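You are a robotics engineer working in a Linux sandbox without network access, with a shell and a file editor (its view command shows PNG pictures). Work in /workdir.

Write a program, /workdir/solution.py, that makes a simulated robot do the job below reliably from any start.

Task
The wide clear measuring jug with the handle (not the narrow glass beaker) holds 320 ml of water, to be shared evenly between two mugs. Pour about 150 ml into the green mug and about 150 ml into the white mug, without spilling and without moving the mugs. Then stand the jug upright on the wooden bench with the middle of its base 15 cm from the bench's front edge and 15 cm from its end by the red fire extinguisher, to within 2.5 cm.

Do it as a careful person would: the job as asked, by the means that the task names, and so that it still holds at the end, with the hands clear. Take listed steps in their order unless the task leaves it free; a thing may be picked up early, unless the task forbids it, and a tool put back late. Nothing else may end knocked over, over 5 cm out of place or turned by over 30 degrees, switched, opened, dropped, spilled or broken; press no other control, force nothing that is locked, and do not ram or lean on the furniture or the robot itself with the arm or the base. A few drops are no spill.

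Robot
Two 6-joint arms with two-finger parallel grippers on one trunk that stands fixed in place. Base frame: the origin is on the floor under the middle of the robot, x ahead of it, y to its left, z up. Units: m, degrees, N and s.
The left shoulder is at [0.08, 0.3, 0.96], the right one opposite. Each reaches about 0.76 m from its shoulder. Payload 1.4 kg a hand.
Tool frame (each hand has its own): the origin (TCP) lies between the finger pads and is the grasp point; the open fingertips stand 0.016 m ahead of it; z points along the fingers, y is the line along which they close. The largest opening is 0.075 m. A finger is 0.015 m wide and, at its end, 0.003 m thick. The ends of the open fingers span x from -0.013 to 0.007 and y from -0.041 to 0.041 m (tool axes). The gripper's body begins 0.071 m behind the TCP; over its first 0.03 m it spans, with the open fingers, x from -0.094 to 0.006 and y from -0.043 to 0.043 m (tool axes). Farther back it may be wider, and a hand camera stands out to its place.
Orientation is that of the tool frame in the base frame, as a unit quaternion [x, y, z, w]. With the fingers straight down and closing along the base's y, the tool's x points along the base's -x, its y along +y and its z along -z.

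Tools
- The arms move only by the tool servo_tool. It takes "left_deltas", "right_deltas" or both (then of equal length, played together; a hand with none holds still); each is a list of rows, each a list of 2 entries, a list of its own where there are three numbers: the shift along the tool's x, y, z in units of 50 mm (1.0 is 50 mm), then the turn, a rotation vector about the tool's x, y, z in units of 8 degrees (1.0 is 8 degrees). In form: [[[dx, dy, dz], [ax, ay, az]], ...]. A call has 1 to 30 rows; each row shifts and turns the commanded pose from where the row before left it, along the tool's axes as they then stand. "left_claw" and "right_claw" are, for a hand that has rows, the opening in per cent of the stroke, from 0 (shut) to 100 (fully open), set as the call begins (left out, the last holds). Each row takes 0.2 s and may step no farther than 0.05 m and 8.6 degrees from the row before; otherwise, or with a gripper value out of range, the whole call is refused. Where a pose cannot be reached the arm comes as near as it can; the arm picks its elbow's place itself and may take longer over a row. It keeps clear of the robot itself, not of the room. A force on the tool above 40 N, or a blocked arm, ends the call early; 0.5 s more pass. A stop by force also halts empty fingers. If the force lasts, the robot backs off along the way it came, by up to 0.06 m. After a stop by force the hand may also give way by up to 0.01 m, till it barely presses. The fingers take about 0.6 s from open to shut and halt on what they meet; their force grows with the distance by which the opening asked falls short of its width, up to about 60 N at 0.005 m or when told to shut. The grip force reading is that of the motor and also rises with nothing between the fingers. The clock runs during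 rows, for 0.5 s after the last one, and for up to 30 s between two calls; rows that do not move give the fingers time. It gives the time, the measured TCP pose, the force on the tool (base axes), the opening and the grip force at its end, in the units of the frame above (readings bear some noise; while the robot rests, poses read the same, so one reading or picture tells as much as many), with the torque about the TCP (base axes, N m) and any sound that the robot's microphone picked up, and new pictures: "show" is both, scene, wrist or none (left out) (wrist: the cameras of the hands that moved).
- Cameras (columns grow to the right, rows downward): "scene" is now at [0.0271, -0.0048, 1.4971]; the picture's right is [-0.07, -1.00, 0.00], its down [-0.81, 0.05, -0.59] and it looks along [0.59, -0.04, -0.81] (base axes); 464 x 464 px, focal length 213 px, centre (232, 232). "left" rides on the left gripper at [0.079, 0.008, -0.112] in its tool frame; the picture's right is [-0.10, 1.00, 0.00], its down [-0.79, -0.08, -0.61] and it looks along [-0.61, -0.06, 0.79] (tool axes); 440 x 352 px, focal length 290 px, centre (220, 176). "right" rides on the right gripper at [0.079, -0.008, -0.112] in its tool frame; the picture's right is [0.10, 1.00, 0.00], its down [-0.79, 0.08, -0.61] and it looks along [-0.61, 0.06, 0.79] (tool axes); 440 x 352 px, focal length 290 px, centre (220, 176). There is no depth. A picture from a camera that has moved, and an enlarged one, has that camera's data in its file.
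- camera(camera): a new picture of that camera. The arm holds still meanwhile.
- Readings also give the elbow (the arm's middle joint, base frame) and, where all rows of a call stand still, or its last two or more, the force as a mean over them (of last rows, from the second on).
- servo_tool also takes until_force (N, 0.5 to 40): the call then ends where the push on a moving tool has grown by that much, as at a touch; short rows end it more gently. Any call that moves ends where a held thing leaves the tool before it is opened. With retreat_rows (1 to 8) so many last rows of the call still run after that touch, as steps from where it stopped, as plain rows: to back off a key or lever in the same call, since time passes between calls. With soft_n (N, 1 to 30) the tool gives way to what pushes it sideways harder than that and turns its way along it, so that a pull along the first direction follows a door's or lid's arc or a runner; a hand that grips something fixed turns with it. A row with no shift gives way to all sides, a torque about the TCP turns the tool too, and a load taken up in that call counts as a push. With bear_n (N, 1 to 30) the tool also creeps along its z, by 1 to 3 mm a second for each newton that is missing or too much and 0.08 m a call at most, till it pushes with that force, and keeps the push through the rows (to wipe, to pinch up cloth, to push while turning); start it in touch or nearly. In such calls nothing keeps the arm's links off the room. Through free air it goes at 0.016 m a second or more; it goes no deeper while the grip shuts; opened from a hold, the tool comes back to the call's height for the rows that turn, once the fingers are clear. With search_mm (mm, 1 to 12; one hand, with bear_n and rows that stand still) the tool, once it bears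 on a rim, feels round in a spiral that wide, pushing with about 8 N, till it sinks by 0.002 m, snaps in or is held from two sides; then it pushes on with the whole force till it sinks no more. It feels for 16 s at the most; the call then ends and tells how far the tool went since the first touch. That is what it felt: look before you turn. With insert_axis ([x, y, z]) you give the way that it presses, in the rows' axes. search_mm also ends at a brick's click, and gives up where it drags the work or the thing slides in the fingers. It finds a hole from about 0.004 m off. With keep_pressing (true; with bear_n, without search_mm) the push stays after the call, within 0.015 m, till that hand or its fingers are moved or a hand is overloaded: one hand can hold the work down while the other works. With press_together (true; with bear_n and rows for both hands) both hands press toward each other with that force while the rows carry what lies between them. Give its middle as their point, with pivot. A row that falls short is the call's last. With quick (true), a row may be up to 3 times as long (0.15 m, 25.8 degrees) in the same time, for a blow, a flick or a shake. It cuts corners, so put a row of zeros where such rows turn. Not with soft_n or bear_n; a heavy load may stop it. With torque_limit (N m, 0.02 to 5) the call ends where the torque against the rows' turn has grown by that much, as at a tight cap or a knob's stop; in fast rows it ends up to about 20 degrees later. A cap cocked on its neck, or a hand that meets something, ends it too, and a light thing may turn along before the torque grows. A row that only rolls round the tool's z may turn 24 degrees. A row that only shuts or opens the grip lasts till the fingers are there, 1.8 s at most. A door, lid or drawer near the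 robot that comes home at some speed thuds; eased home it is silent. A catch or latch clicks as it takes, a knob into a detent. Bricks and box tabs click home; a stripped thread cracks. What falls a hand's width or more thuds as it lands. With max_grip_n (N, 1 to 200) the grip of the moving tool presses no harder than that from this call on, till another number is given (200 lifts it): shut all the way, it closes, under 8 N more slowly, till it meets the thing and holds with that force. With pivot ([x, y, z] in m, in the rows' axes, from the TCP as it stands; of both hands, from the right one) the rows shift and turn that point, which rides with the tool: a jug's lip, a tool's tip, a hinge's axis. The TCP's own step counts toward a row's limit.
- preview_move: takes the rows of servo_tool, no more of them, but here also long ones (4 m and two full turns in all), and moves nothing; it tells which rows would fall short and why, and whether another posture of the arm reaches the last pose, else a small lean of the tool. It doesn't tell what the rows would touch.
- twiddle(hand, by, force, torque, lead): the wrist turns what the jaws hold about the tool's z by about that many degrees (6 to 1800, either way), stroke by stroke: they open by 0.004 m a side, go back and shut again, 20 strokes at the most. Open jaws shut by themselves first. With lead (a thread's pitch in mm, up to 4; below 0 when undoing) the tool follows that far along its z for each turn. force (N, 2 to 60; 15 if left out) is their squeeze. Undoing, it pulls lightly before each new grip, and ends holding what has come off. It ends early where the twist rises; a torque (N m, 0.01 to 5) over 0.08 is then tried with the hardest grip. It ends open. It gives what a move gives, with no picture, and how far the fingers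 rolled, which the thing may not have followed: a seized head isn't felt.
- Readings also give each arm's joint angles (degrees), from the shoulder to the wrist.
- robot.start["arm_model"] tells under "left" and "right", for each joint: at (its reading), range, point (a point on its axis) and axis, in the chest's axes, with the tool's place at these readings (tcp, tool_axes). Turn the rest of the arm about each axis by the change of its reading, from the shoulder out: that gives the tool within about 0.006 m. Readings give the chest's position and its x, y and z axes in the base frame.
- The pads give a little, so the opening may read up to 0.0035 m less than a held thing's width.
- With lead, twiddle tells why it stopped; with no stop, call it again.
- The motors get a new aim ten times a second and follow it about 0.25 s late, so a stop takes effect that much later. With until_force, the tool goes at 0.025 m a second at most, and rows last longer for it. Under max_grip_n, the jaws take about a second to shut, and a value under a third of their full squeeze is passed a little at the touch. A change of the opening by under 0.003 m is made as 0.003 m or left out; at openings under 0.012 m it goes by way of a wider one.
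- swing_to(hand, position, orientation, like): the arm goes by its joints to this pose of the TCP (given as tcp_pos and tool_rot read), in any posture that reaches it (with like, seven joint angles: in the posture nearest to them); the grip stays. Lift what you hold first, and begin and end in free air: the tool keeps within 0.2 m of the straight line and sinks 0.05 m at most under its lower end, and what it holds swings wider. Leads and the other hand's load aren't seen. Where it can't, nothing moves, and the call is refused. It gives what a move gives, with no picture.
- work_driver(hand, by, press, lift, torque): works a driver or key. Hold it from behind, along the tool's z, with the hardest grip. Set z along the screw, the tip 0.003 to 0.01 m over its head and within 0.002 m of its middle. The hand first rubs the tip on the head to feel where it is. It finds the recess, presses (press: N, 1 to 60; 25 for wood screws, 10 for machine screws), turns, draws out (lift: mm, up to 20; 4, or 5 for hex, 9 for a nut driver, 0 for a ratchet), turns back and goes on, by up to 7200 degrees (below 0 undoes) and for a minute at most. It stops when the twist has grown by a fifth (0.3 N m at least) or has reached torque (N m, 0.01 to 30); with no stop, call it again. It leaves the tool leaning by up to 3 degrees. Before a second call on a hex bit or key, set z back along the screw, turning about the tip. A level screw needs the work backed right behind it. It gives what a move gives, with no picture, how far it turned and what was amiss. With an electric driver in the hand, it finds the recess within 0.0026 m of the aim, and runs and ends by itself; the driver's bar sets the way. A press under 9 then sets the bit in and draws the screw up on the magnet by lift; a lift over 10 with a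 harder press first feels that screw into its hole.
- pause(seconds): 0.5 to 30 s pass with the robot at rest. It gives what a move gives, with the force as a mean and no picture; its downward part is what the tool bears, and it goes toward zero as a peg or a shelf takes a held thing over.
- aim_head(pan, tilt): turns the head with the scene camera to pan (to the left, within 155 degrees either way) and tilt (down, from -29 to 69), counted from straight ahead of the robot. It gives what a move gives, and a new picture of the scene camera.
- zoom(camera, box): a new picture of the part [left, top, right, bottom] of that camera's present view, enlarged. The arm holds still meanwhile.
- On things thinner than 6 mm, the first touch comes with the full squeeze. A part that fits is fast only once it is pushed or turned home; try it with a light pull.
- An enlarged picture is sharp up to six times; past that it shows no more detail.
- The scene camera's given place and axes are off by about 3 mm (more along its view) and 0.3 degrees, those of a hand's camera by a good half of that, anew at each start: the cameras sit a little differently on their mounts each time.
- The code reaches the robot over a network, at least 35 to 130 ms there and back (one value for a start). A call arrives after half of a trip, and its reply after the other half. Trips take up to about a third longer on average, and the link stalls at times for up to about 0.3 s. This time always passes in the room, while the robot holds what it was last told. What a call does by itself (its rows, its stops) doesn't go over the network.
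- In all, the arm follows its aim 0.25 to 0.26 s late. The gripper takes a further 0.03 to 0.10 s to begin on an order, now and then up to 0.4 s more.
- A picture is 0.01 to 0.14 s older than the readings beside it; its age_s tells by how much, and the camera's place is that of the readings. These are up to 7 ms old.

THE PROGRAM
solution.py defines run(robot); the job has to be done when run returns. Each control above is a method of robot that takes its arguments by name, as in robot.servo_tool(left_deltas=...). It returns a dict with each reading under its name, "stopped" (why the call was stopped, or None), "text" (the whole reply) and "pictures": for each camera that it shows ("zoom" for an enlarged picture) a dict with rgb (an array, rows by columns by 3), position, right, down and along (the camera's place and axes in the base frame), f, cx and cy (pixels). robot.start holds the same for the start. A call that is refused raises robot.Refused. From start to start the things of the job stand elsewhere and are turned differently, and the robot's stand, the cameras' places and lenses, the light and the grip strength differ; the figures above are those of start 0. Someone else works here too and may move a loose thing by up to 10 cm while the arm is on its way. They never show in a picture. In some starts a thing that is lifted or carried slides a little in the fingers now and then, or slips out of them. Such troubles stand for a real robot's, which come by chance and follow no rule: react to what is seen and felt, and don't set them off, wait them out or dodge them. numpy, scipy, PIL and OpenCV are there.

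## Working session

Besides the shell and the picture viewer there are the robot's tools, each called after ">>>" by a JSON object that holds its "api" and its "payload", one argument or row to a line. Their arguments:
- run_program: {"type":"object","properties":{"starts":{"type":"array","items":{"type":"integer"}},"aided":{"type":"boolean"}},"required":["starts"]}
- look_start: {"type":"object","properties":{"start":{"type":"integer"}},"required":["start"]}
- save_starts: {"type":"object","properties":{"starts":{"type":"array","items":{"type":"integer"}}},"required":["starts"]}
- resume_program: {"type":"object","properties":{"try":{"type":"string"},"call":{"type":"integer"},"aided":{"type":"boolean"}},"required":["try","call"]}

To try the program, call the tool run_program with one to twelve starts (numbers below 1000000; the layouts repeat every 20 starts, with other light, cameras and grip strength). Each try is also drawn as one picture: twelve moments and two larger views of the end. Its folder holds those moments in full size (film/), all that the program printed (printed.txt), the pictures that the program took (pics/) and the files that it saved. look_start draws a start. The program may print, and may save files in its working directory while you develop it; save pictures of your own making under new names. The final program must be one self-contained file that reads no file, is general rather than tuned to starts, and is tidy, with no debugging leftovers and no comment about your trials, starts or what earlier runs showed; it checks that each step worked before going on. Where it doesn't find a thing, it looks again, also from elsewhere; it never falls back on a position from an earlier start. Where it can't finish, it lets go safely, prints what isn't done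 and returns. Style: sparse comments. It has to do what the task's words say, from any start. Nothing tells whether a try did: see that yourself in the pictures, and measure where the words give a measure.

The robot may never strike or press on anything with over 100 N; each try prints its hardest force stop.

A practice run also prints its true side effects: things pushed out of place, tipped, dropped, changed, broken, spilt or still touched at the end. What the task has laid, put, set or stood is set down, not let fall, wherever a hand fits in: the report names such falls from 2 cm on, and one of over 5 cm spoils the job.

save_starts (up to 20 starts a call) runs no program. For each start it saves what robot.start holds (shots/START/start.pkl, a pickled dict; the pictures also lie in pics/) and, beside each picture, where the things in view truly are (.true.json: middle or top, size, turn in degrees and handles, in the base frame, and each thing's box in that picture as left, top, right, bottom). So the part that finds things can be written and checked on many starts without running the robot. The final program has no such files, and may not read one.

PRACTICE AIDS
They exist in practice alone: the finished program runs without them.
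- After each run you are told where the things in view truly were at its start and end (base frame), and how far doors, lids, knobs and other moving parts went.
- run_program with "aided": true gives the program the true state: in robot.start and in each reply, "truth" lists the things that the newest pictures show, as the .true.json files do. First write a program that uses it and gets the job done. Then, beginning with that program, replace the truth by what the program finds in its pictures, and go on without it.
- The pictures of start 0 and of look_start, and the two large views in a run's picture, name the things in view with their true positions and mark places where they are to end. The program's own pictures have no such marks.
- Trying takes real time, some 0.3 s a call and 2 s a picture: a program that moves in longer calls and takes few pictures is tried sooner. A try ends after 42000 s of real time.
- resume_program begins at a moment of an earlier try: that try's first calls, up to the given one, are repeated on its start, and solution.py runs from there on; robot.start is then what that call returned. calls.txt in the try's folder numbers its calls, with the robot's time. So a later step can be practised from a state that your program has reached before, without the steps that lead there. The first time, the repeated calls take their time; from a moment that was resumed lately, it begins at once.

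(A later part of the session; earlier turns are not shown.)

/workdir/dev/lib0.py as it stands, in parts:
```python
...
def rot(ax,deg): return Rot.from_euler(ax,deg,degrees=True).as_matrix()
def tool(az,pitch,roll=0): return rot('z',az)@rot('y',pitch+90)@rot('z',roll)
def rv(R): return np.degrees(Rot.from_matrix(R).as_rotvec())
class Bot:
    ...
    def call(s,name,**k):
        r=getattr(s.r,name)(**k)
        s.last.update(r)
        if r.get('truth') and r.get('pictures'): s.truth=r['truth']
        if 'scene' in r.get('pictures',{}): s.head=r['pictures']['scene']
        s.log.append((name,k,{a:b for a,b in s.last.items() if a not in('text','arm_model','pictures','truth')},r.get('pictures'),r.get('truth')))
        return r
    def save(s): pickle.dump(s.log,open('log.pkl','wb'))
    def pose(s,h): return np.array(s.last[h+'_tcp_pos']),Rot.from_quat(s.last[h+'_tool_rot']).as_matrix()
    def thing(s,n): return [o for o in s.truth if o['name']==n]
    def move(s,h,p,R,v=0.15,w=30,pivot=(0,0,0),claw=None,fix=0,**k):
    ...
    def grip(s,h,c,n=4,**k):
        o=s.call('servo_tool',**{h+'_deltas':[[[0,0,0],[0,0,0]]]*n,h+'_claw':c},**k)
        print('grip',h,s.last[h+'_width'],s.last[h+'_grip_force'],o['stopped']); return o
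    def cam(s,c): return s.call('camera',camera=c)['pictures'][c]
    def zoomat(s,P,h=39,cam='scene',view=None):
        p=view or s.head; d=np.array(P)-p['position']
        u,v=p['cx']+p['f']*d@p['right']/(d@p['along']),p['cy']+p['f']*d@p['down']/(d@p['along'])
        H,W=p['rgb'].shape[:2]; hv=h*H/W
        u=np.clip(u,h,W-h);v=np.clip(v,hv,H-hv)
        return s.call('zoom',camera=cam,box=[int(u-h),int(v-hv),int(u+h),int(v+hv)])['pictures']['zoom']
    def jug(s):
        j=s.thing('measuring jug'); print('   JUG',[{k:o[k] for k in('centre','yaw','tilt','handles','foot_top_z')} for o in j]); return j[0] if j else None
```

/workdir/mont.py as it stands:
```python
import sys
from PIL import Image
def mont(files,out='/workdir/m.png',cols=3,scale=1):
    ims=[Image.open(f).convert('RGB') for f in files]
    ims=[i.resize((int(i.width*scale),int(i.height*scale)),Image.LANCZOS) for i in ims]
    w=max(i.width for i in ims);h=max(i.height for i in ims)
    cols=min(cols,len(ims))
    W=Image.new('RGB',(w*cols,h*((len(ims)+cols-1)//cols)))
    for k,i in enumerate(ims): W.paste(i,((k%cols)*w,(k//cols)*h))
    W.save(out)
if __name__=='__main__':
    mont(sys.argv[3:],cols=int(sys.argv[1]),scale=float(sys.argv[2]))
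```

View /workdir/m.png

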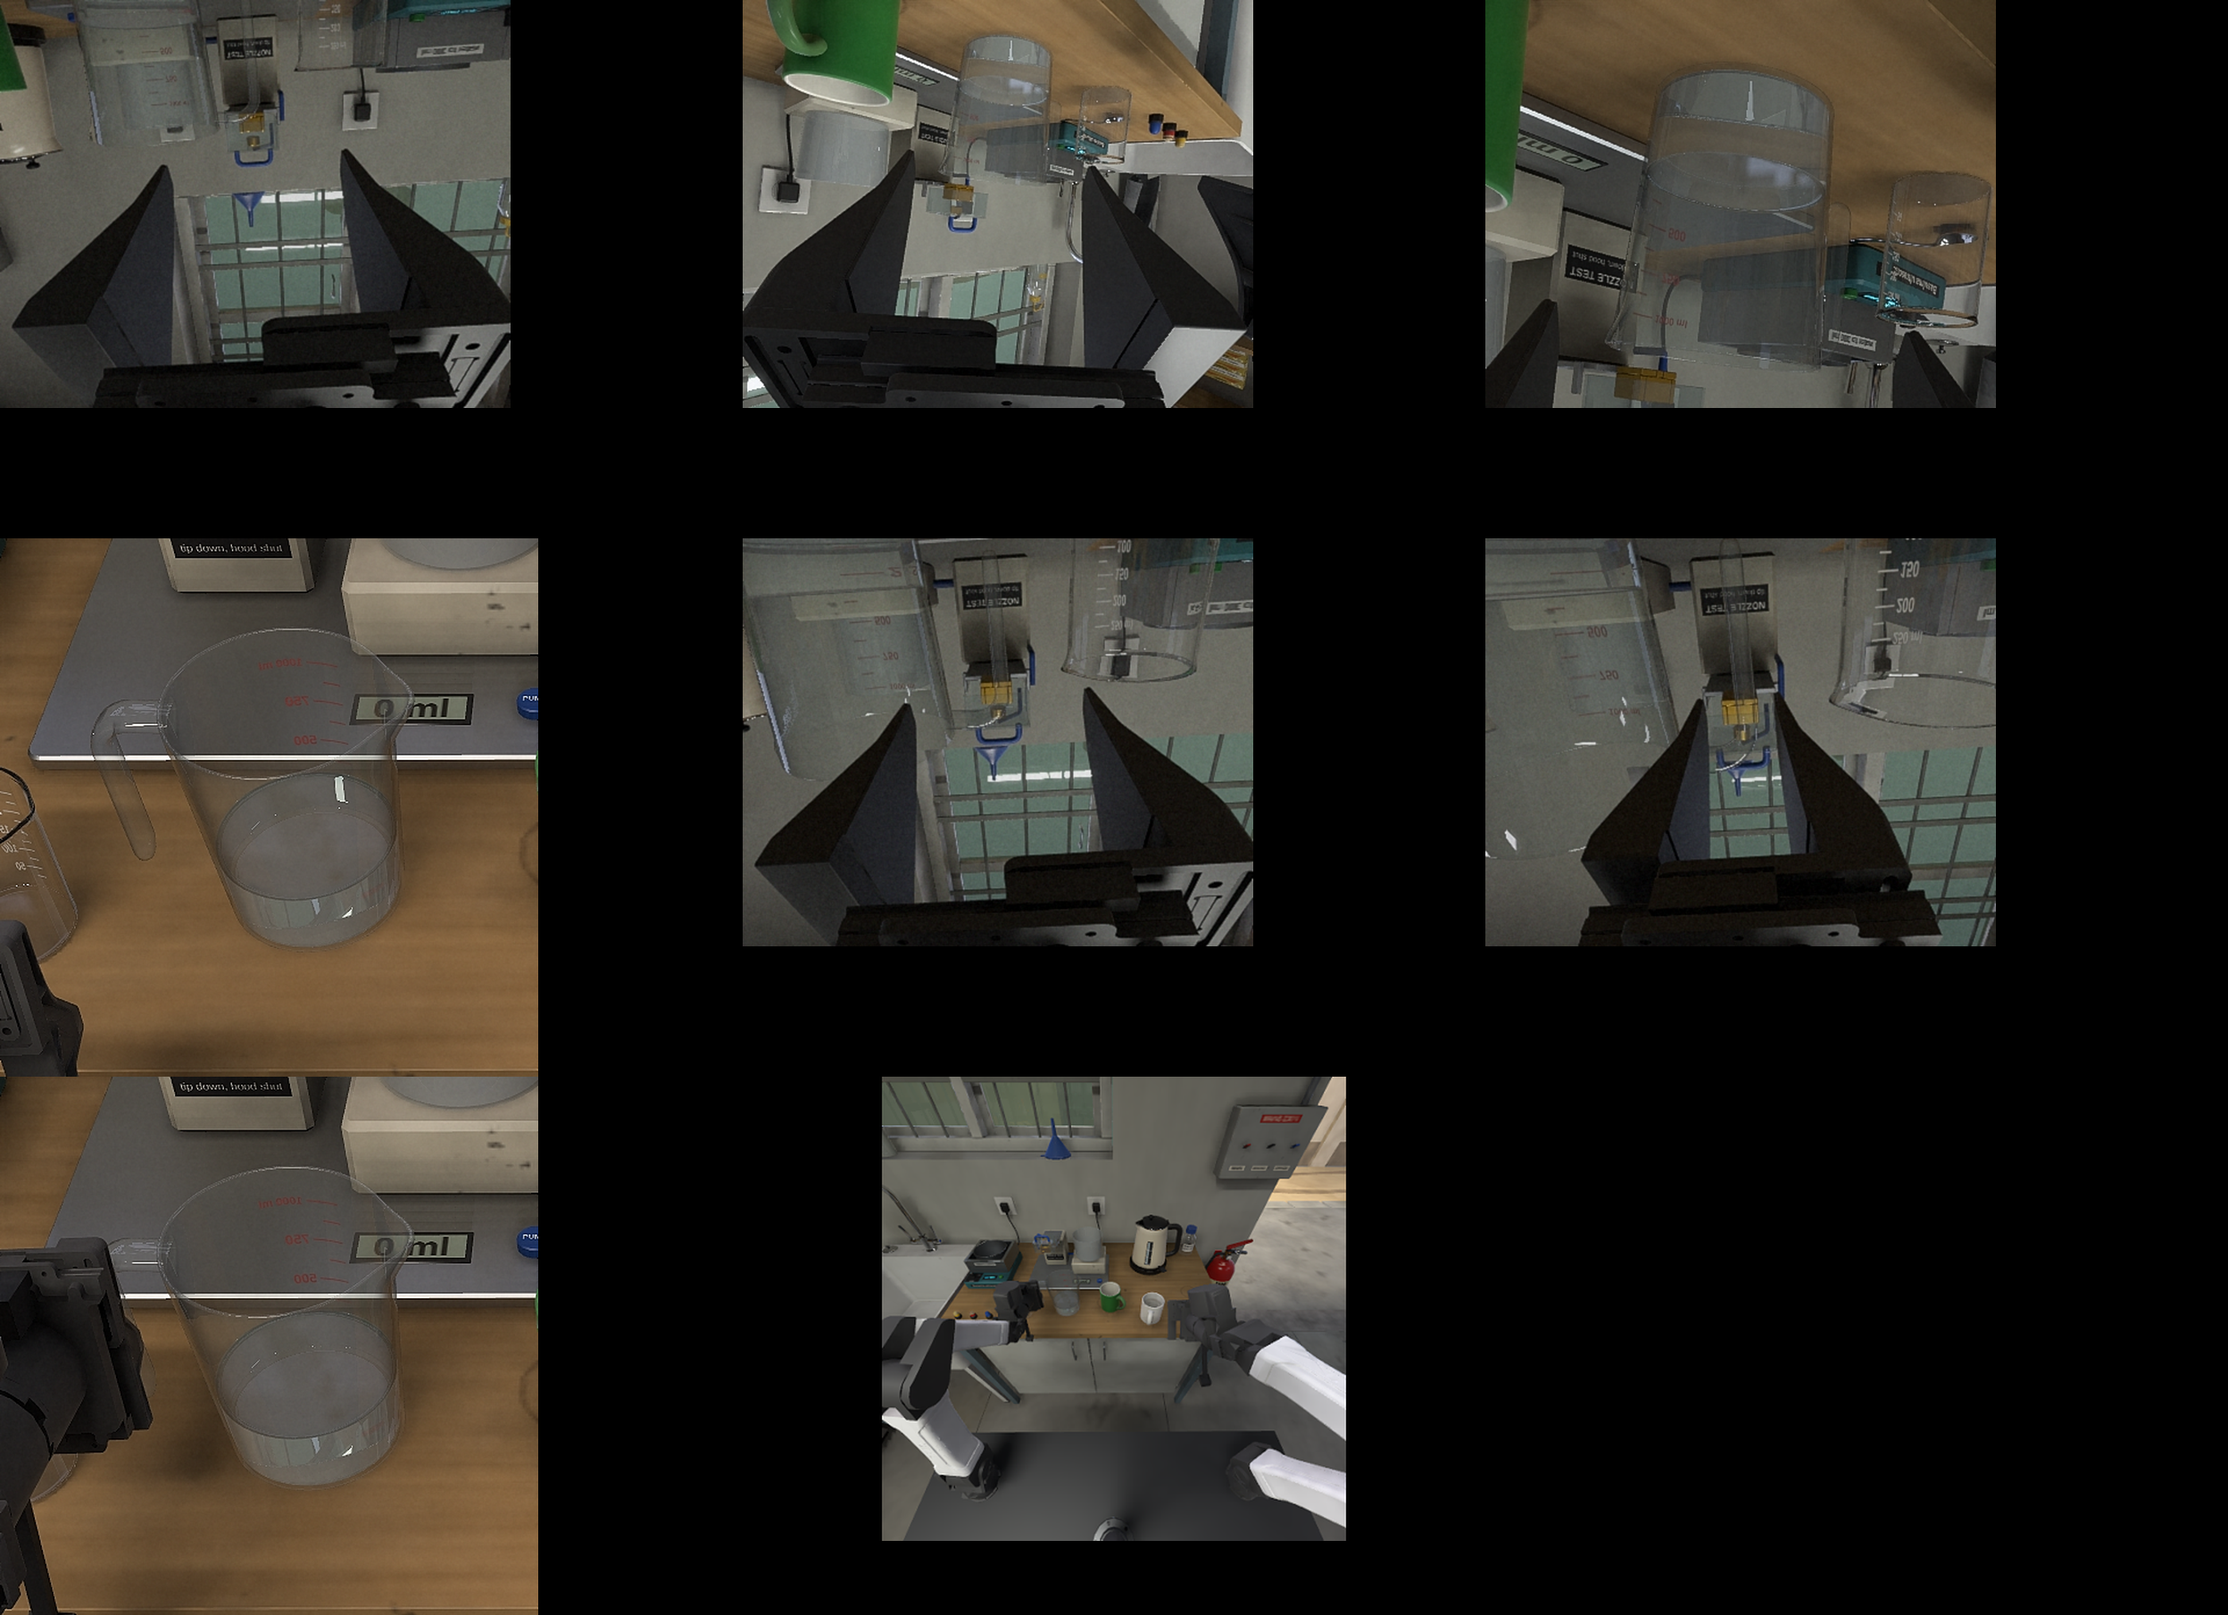

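```bash
cd /workdir; cat > dev/e2.py <<'E'
def run(robot):
    b=Bot(robot)
    b.call('aim_head',pan=0,tilt=48)
    j=b.jug(); H=np.array(j['handles'][0])
    Rg=tool(0,12); G=np.array([H[0]+0.004,H[1],0.962])
    b.move('left',G,Rg,v=0.05,claw=40)
    b.cam('left')
    b.grip('left',0,6)
    b.cam('left');b.jug()
    b.move('left',G+[0,0,0.03],Rg,v=0.04)
    b.zoomat([0.61,0.2,0.95],39);b.jug()
    b.move('left',G+[-0.02,0,0.13],Rg,v=0.06)
    b.cam('left');b.jug()
    b.zoomat([0.59,0.2,1.06],39);b.jug()
    b.call('pause',seconds=5);b.cam('scene');b.jug()
    lipj=np.array([0,-0.1665,1.005-0.962])
    for tilt in (25,45,55):
        Rj=rot('z',-10)@rot('x',tilt)
        lip=np.array([0.617,0.03,{25:1.11,45:1.07,55:1.04}[tilt]])
        b.move('left',lip-Rj@lipj,Rj@Rg,v=0.06,w=12,pivot=Rg.T@lipj,fix=1)
        b.zoomat([0.61,0.07,1.03],50);b.jug()
    b.cam('left')
    b.save()
E
cat dev/lib0.py dev/e2.py > solution.py
```

```text
(no output)
```

>>> {"api": "resume_program", "payload": {
  "try": "004_start0",
  "call": 18,
  "aided": true
}}

```text
start 0: the program ran to its end; ended at 54 s after 22 calls; force stops 0; side effects: jug tipped; jug is still touched; picture: runs/005_start0/film.png
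truly, at the start (base frame, m): measuring jug middle [0.61, 0.197, 0.932], turned 90.0 degrees; mug middle [0.605, -0.003, 0.907], turned -131.0 degrees; mug middle [0.541, -0.139, 0.907], turned 165.0 degrees; wash bench top [0.79, 0.11, 0.86], turned -90.0 degrees; lab beaker middle [0.58, 0.35, 0.907], turned 90.0 degrees; spray nozzle middle [0.56, 0.48, 0.875], turned 90.0 degrees; spray nozzle middle [0.56, 0.54, 0.875], turned 90.0 degrees; kettle switch middle [0.803, -0.227, 0.898], turned to 0.0 degrees (shut 0.0, open 14.0); nozzle rig hood middle [0.789, 0.271, 1.051], turned to -0.0 degrees (shut 0.0, open 100.0)
truly, at the end (base frame, m): measuring jug middle [0.641, 0.137, 1.056], turned 73.0 degrees; mug middle [0.605, -0.003, 0.907], turned -131.0 degrees; mug middle [0.541, -0.139, 0.907], turned 165.0 degrees; wash bench top [0.79, 0.11, 0.86], turned -90.0 degrees; nozzle rig hood middle [0.789, 0.271, 1.051], turned to -0.0 degrees (shut 0.0, open 100.0); nozzle rig pump button middle [0.755, 0.06, 0.877], slid to -0.0 (shut 0.0, open 0.004); lab beaker middle [0.58, 0.35, 0.907], turned 90.0 degrees; nozzle rig middle [0.84, 0.2, 0.949], turned -90.0 degrees; kettle lid middle [0.901, -0.175, 1.075], turned to -0.0 degrees (shut 0.0, open 82.0); kettle switch middle [0.803, -0.227, 0.898], turned to 0.0 degrees (shut 0.0, open 14.0)
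truly, parts that move: kettle switch turns from 0 (shut) to 14 (open) degrees: 0 at the start, 0 to 0 on the way, 0 at the end; nozzle rig hood turns from 0 (shut) to 100 (open) degrees: -0 at the start, -0 to -0 on the way, -0 at the end; nozzle rig pump button slides from 0 (shut) to 4 (open) mm: -0 at the start, -0 to -0 on the way, -0 at the end; kettle lid turns from 0 (shut) to 82 (open) degrees: -0 at the start, -0 to -0 on the way, -0 at the end
   JUG [{'centre': [0.61, 0.197, 0.932], 'yaw': 90.0, 'tilt': 0, 'handles': [[0.61, 0.277, 0.94]], 'foot_top_z': [0.86, 1.005]}]
left t 25.1 err mm [-1.8  0.  -3. ] deg [0.3 0.5 0.1] F [-5.5, -0.5, 0.0] w 0.03
grip left 0.0099 60.3 None
   JUG [{'centre': [0.614, 0.197, 0.933], 'yaw': 86.0, 'tilt': 0, 'handles': [[0.62, 0.277, 0.94]], 'foot_top_z': [0.86, 1.006]}]
left t 29.6 err mm [ -2.5   1.  -27.1] deg [0.6 3.5 0.2] F [0.2, 0.2, -4.6] w 0.0099
   JUG [{'centre': [0.611, 0.197, 0.936], 'yaw': 86.0, 'tilt': 4, 'handles': [[0.617, 0.277, 0.943]], 'foot_top_z': [0.859, 1.012]}]
left t 34.1 err mm [-11.1   4.5 -35.8] deg [ 2.1  6.2 -0.2] F [-1.1, -0.6, -8.1] w 0.0099
   JUG [{'centre': [0.58, 0.201, 1.024], 'yaw': 85.0, 'tilt': 7, 'handles': [[0.587, 0.281, 1.033]], 'foot_top_z': [0.942, 1.105]}]
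   JUG [{'centre': [0.58, 0.201, 1.024], 'yaw': 85.0, 'tilt': 7, 'handles': [[0.587, 0.281, 1.033]], 'foot_top_z': [0.942, 1.105]}]
   JUG [{'centre': [0.58, 0.201, 1.025], 'yaw': 85.0, 'tilt': 7, 'handles': [[0.587, 0.281, 1.035]], 'foot_top_z': [0.943, 1.106]}]
left t 46.1 err mm [ 0.8 -0.8  0.1] deg [0.7 0.7 0.1] F [-5.6, 1.9, -6.8] w 0.0099
left t 46.1 err mm [ 0.8 -0.8  0.1] deg [0.7 0.7 0.1] F [-5.6, 1.9, -6.8] w 0.0099
   JUG [{'centre': [0.637, 0.136, 1.076], 'yaw': 75.0, 'tilt': 27, 'handles': [[0.655, 0.202, 1.117]], 'foot_top_z': [0.968, 1.184]}]
left t 50.6 err mm [ 1.3 -0.6  6.1] deg [-0.  -0.8 -0.1] F [0.6, -0.4, -2.2] w 0.0099
left t 50.6 err mm [ 1.3 -0.6  6.1] deg [-0.  -0.8 -0.1] F [0.6, -0.4, -2.2] w 0.0099
   JUG [{'centre': [0.639, 0.137, 1.08], 'yaw': 74.0, 'tilt': 46, 'handles': [[0.654, 0.186, 1.142]], 'foot_top_z': [0.963, 1.197]}]
left t 53.9 err mm [ 1.9 -1.2 -2.7] deg [ 0.2 -0.1  0.1] F [1.3, 0.6, -2.6] w 0.0095
left t 53.9 err mm [ 1.9 -1.2 -2.7] deg [ 0.2 -0.1  0.1] F [1.3, 0.6, -2.6] w 0.0095
   JUG [{'centre': [0.641, 0.137, 1.056], 'yaw': 73.0, 'tilt': 56, 'handles': [[0.654, 0.174, 1.126]], 'foot_top_z': [0.938, 1.175]}]
```

```bash
cd /workdir; python3 mont.py 3 1.15 $(ls runs/005_start0/pics/*{left,zoom}.png | sort | tail -9)
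```

```text
(no output)
```

View /workdir/m.png

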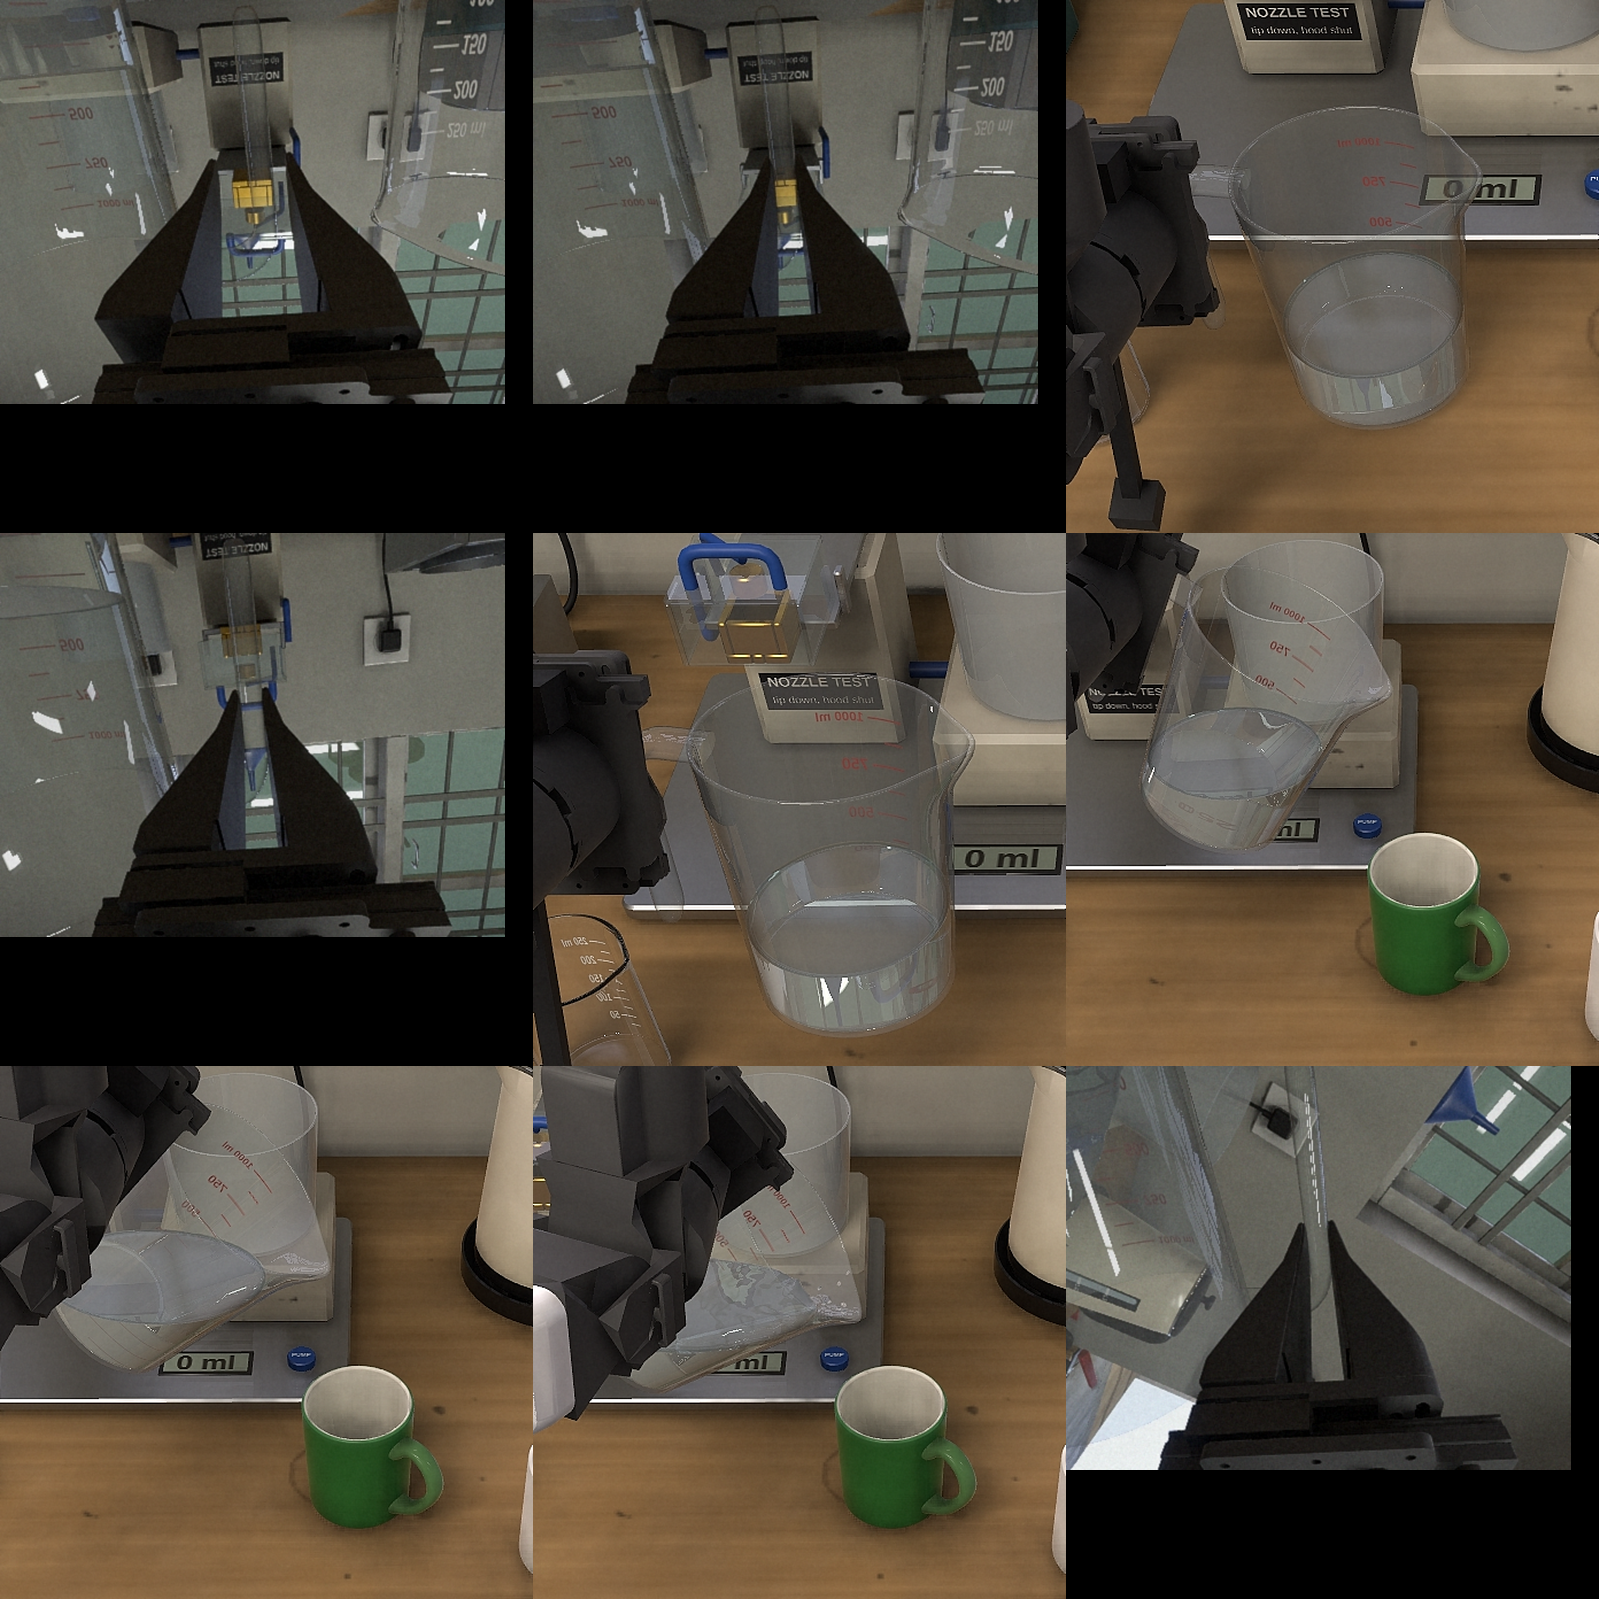

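```bash
cd /workdir; cat >> dev/lib0.py <<'E'
def truejug(b,Rguess):
    j=b.thing('measuring jug')[0]; c=np.array(j['centre']); h=np.array(j['handles'][0])
    a=Rguess@np.array([0,0.08,0.008]); d=h-c
    R=Rot.align_vectors([d],[a])[0].as_matrix()@Rguess
    return c+R@np.array([0,-0.0865,0.0725]),R
E
cat > dev/e3.py <<'E'
def run(robot):
    b=Bot(robot)
    b.call('aim_head',pan=0,tilt=48)
    Rg=tool(0,12)
    lipj=np.array([0,-0.1665,1.005-0.962])
    m=b.thing('mug')[0]; ya=np.radians(m['yaw']); M=np.array(m['centre'])-0.019*np.array([np.cos(ya),np.sin(ya),0]); M[2]=0.955
    print(M)
    b.move('right',[0.50,-0.16,1.06],tool(55,55),v=0.2,w=35,fix=1)
    for tilt in (55,56,58,60,62,64,66,68,70):
        p,R=b.pose('left'); lt,Rt=truejug(b,R@Rg.T); off=lt-(p+R@Rg.T@lipj); print('lip',lt,'off',off,'rot',rv(Rt@Rg@R.T))
        Rj=rot('z',-10)@rot('x',tilt)
        lip=M+[0,0.012,0.04]-off
        b.move('left',lip-Rj@lipj,Rj@Rg,v=0.04,w=4,pivot=Rg.T@lipj)
        b.zoomat(M+[0,0.02,0.02],39);b.jug()
        b.cam('right')
        b.call('pause',seconds=4)
        b.zoomat(M+[0,0.02,0.02],39)
    b.save()
E
cat dev/lib0.py dev/e3.py > solution.py; tail -3 runs/005_start0/calls.txt
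```

```text
38 53.9 s servo_tool
39 54.0 s zoom
40 54.0 s camera
```

>>> {"api": "resume_program", "payload": {
  "try": "005_start0",
  "call": 40,
  "aided": true
}}

```text
start 0: the program ran to its end; ended at 119 s after 48 calls; force stops 0; side effects: jug tipped; spilled 8 ml or g; jug is still touched; something was spilt; picture: runs/006_start0/film.png
truly, at the start (base frame, m): measuring jug middle [0.61, 0.197, 0.932], turned 90.0 degrees; mug middle [0.605, -0.003, 0.907], turned -131.0 degrees; mug middle [0.541, -0.139, 0.907], turned 165.0 degrees; wash bench top [0.79, 0.11, 0.86], turned -90.0 degrees; lab beaker middle [0.58, 0.35, 0.907], turned 90.0 degrees; spray nozzle middle [0.56, 0.48, 0.875], turned 90.0 degrees; spray nozzle middle [0.56, 0.54, 0.875], turned 90.0 degrees; kettle switch middle [0.803, -0.227, 0.898], turned to 0.0 degrees (shut 0.0, open 14.0); nozzle rig hood middle [0.789, 0.271, 1.051], turned to -0.0 degrees (shut 0.0, open 100.0)
truly, at the end (base frame, m): measuring jug middle [0.642, 0.118, 1.056], turned 66.0 degrees; mug middle [0.605, -0.003, 0.907], turned -131.0 degrees; mug middle [0.541, -0.139, 0.907], turned 165.0 degrees; wash bench top [0.79, 0.11, 0.86], turned -90.0 degrees; nozzle rig hood middle [0.789, 0.271, 1.051], turned to -0.0 degrees (shut 0.0, open 100.0); nozzle rig pump button middle [0.755, 0.06, 0.877], slid to -0.0 (shut 0.0, open 0.004); lab beaker middle [0.58, 0.35, 0.907], turned 90.0 degrees; nozzle rig middle [0.84, 0.2, 0.949], turned -90.0 degrees; kettle lid middle [0.901, -0.175, 1.075], turned to -0.0 degrees (shut 0.0, open 82.0); kettle middle [0.9, -0.203, 0.974], turned -90.0 degrees; teaspoon middle [0.66, 0.45, 0.867], turned -180.0 degrees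; kettle base middle [0.9, -0.172, 0.871], turned -90.0 degrees; nozzle rig plug middle [1.088, 0.08, 1.061], turned -90.0 degrees
truly, parts that move: kettle switch turns from 0 (shut) to 14 (open) degrees: 0 at the start, 0 to 0 on the way, 0 at the end; nozzle rig hood turns from 0 (shut) to 100 (open) degrees: -0 at the start, -0 to -0 on the way, -0 at the end; kettle lid turns from 0 (shut) to 82 (open) degrees: -0 at the start, -0 to -0 on the way, -0 at the end; nozzle rig pump button slides from 0 (shut) to 4 (open) mm: -0 at the start, -0 to -0 on the way, -0 at the end
59, 0.166, 1.101]], 'foot_top_z': [0.913, 1.148]}]
lip [0.6188 0.0232 1.0006] off [-0.0072 -0.0022 -0.0062] rot [ 0.604   4.5585 -2.5303]
left t 67.9 err mm [ 1.1 -0.1  0.3] deg [-0.4  0.1 -0. ] F [0.5, 0.4, -1.0] w 0.0099
   JUG [{'centre': [0.645, 0.129, 1.026], 'yaw': 71.0, 'tilt': 56, 'handles': [[0.659, 0.166, 1.096]], 'foot_top_z': [0.908, 1.143]}]
lip [0.6171 0.0239 0.994 ] off [-0.0085 -0.0007 -0.0078] rot [ 1.4928  5.0743 -2.8882]
left t 74.6 err mm [-1.1  0.7 -5.9] deg [-0.3  0.2  0.2] F [-5.4, 3.3, -7.3] w 0.0099
   JUG [{'centre': [0.643, 0.127, 1.025], 'yaw': 70.0, 'tilt': 59, 'handles': [[0.657, 0.161, 1.097]], 'foot_top_z': [0.907, 1.142]}]
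lip [0.6189 0.0225 0.9905] off [-0.0064 -0.0012 -0.0072] rot [ 0.9585  4.3149 -2.2106]
left t 81.2 err mm [ 0.7  0.2 -2.7] deg [ 0. -0.  0.] F [-2.9, 1.3, -6.1] w 0.0095
   JUG [{'centre': [0.643, 0.126, 1.031], 'yaw': 69.0, 'tilt': 61, 'handles': [[0.656, 0.157, 1.104]], 'foot_top_z': [0.914, 1.147]}]
lip [0.6176 0.0232 0.9919] off [-0.0071 -0.0013 -0.008 ] rot [ 1.2009  4.6774 -2.1704]
left t 87.7 err mm [-0.4 -0.8  5.1] deg [-0.2 -0.7 -0. ] F [-4.7, 3.1, -6.2] w 0.0095
   JUG [{'centre': [0.643, 0.123, 1.043], 'yaw': 70.0, 'tilt': 63, 'handles': [[0.655, 0.152, 1.118]], 'foot_top_z': [0.928, 1.158]}]
lip [0.6178 0.0212 1.0023] off [-0.0081 -0.002  -0.0068] rot [ 0.8356  5.1644 -2.1594]
left t 94.5 err mm [-0.8  1.9  8. ] deg [ 0.1 -1.   0.2] F [-4.6, 1.6, -5.2] w 0.0095
   JUG [{'centre': [0.644, 0.126, 1.049], 'yaw': 70.0, 'tilt': 65, 'handles': [[0.655, 0.151, 1.125]], 'foot_top_z': [0.935, 1.163]}]
lip [0.6197 0.025  1.0026] off [-0.0072 -0.002  -0.0069] rot [ 1.0458  4.8417 -1.8077]
left t 100.9 err mm [-0.4  0.6  2.1] deg [-0.2 -0.4  0.2] F [-5.6, 3.4, -3.8] w 0.0095
   JUG [{'centre': [0.643, 0.122, 1.047], 'yaw': 68.0, 'tilt': 67, 'handles': [[0.654, 0.146, 1.123]], 'foot_top_z': [0.934, 1.16]}]
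lip [0.6188 0.0239 0.9967] off [-0.0069 -0.0012 -0.0081] rot [ 1.5865  4.925  -1.6977]
left t 107.6 err mm [0.  0.2 3.1] deg [-0.5 -0.4 -0. ] F [-4.5, 3.1, -5.0] w 0.0095
   JUG [{'centre': [0.643, 0.119, 1.052], 'yaw': 67.0, 'tilt': 69, 'handles': [[0.653, 0.14, 1.129]], 'foot_top_z': [0.94, 1.164]}]
lip [0.6196 0.0205 1.0013] off [-0.0062 -0.0029 -0.006 ] rot [ 0.5204  4.622  -1.3882]
left t 114.3 err mm [ 0.1 -0.3  5.5] deg [-0.3 -0.6 -0.1] F [-7.7, 5.8, -3.4] w 0.0095
   JUG [{'centre': [0.642, 0.119, 1.056], 'yaw': 66.0, 'tilt': 71, 'handles': [[0.652, 0.137, 1.134]], 'foot_top_z': [0.945, 1.166]}]
```

```bash
cd /workdir; head -5 runs/006_start0/printed.txt; python3 mont.py 6 0.7 $(ls runs/006_start0/pics/*zoom.png | sort | tail -18) $(ls runs/006_start0/pics/*right.png | sort | tail -6)
```

```text
[0.6175 0.0113 0.955 ]
right t 59.7 err mm [-0.8  0.9 -0.3] deg [ 0.2  0.1 -0.1] F [-11.6, -0.9, -6.8] w 0.0749
right t 59.7 err mm [-0.8  0.9 -0.3] deg [ 0.2  0.1 -0.1] F [-11.6, -0.9, -6.8] w 0.0749
lip [0.6119 0.0275 1.0274] off [-0.0072 -0.001  -0.007 ] rot [ 1.1717  4.5708 -2.5851]
left t 61.9 err mm [1.1 0.1 6.4] deg [ 0.4 -0.2  0. ] F [-1.8, 1.2, -0.4] w 0.0099
```

View /workdir/m.png

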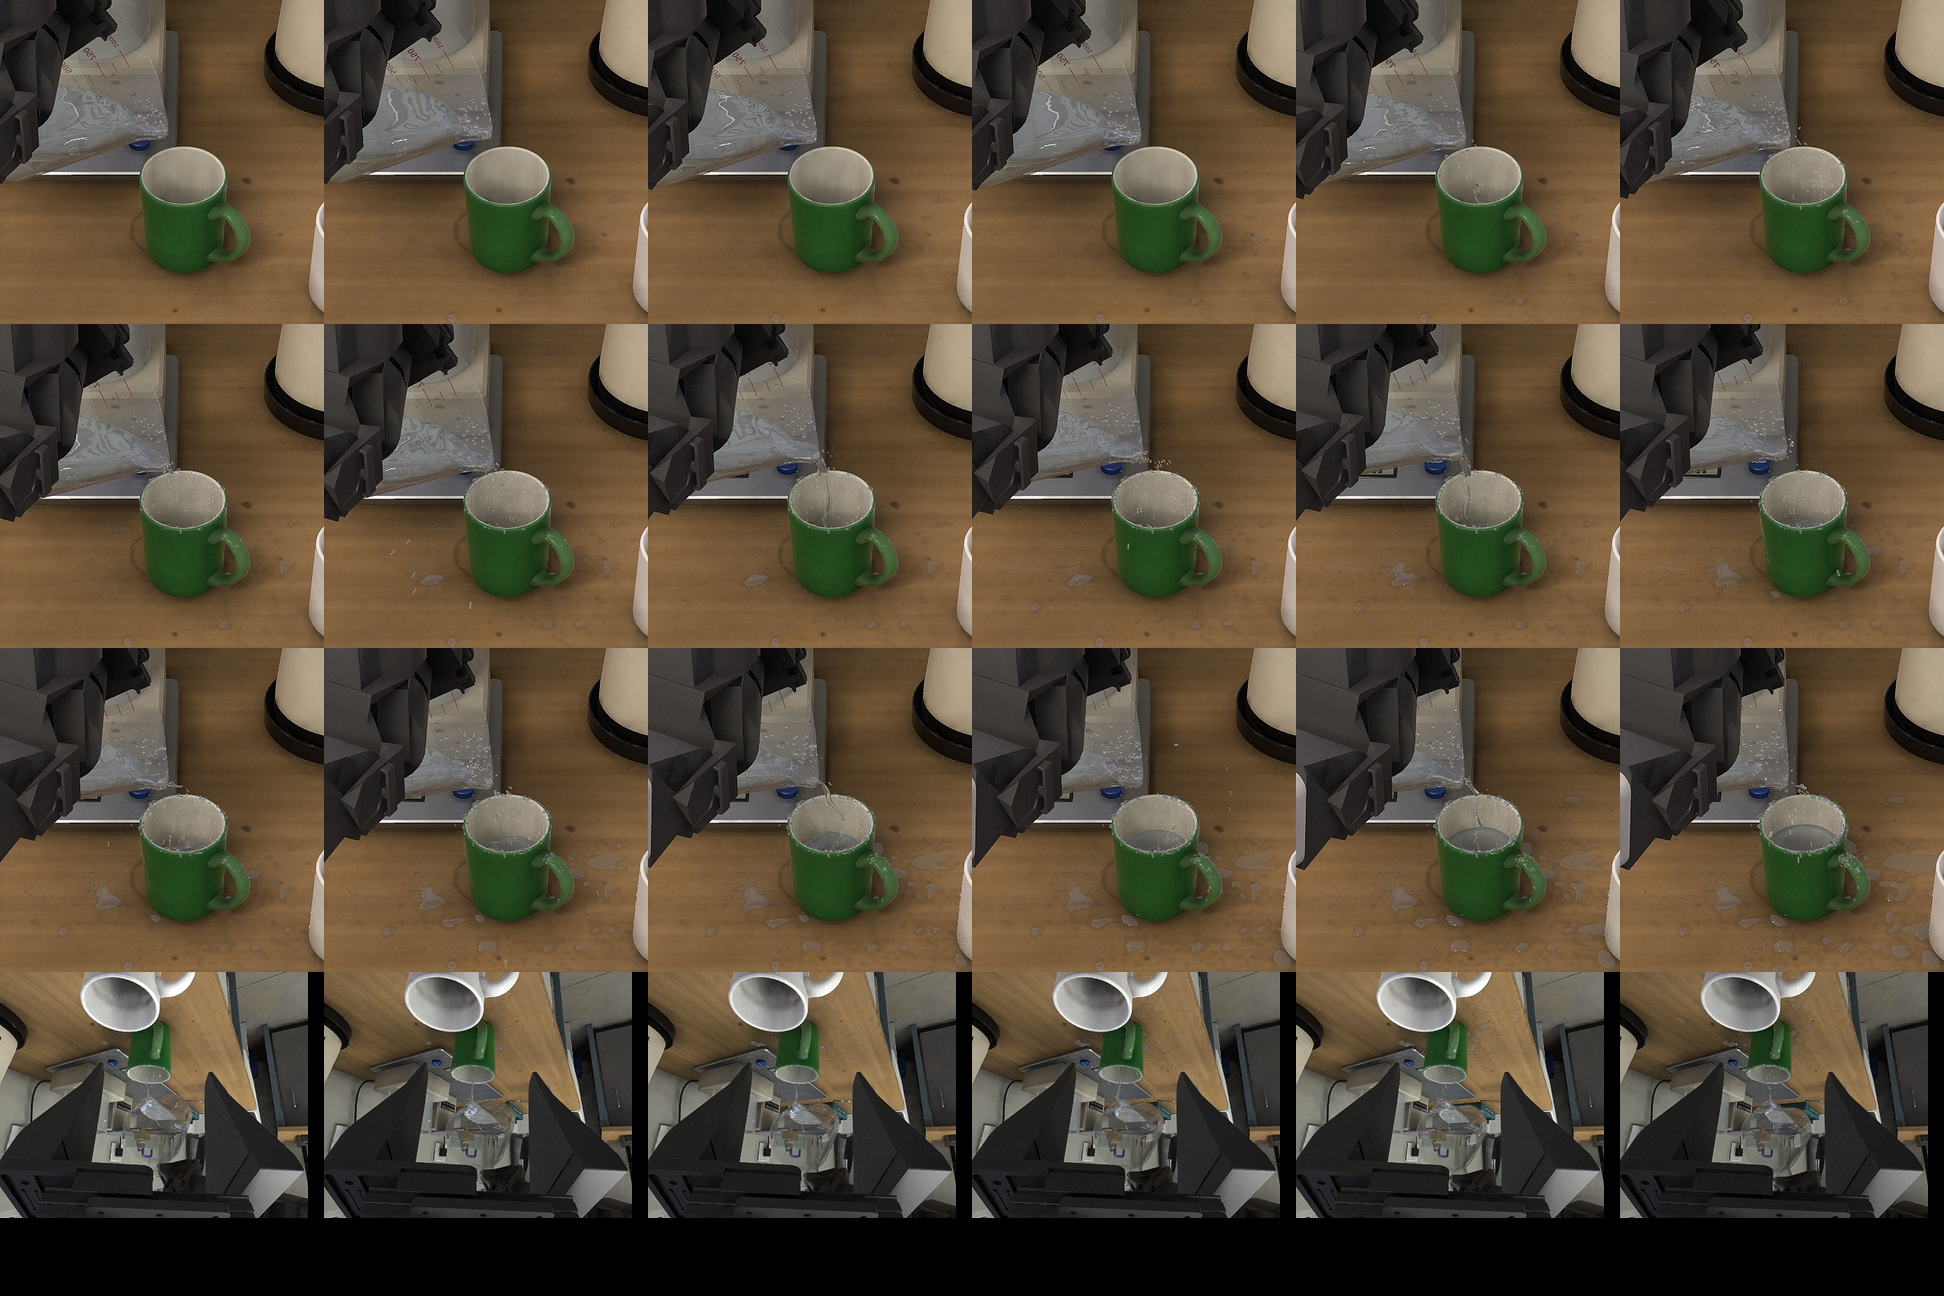

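```bash
cd /workdir; Z=($(ls runs/006_start0/pics/*zoom.png | sort | tail -18)); python3 mont.py 2 1.6 ${Z[1]} ${Z[8]} ${Z[14]} ${Z[17]}
```

```text
(no output)
```

View /workdir/m.png

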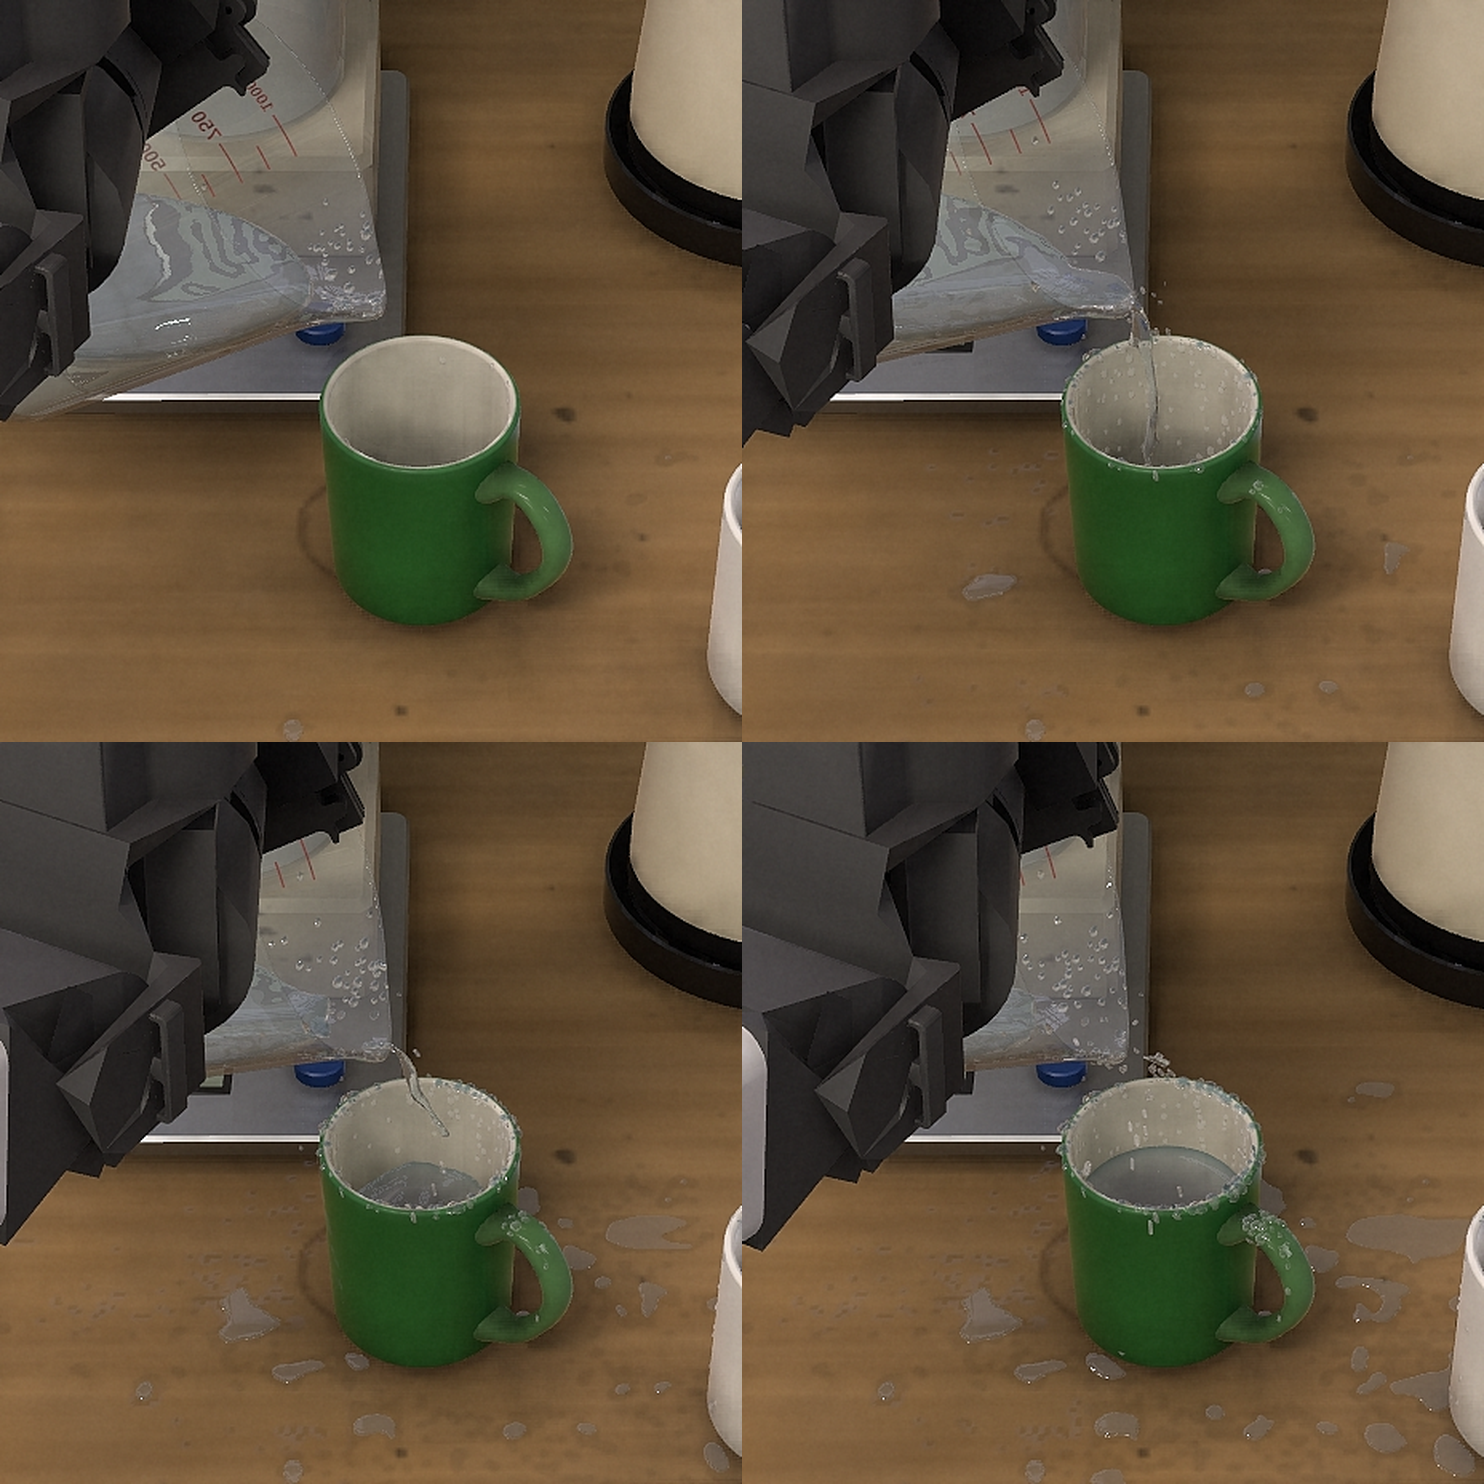

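```bash
cd /workdir; cat > dev/e4.py <<'E'
def watch(b,n=6):
    for i in range(n):
        r=b.call('pause',seconds=0.53)
        z=b.zoomat([0.62,0.08,1.03],39)
        j=b.thing('measuring jug')[0]
        print(r['time'],r['left_tcp_pos'],r['left_tool_rot'],r['left_width'],r['left_grip_force'],r['left_ft_force'],j['centre'],j['handles'],j['yaw'],j['tilt'],r.get('sound'))
def run(robot):
    b=Bot(robot)
    b.call('aim_head',pan=0,tilt=48)
    watch(b)
    for f in (40,25):
        b.grip('left',0,10,max_grip_n=f)
        b.call('pause',seconds=3)
        watch(b)
    b.save()
E
cat dev/lib0.py dev/e4.py > solution.py
cat > show.py <<'E'
import sys,glob
d=sorted(glob.glob('/workdir/runs/*'))[-1] if len(sys.argv)<2 else sorted(glob.glob('/workdir/runs/'+sys.argv[1]+'*'))[-1]
print(d);print(open(d+'/printed.txt').read())
E
```

```text
(no output)
```

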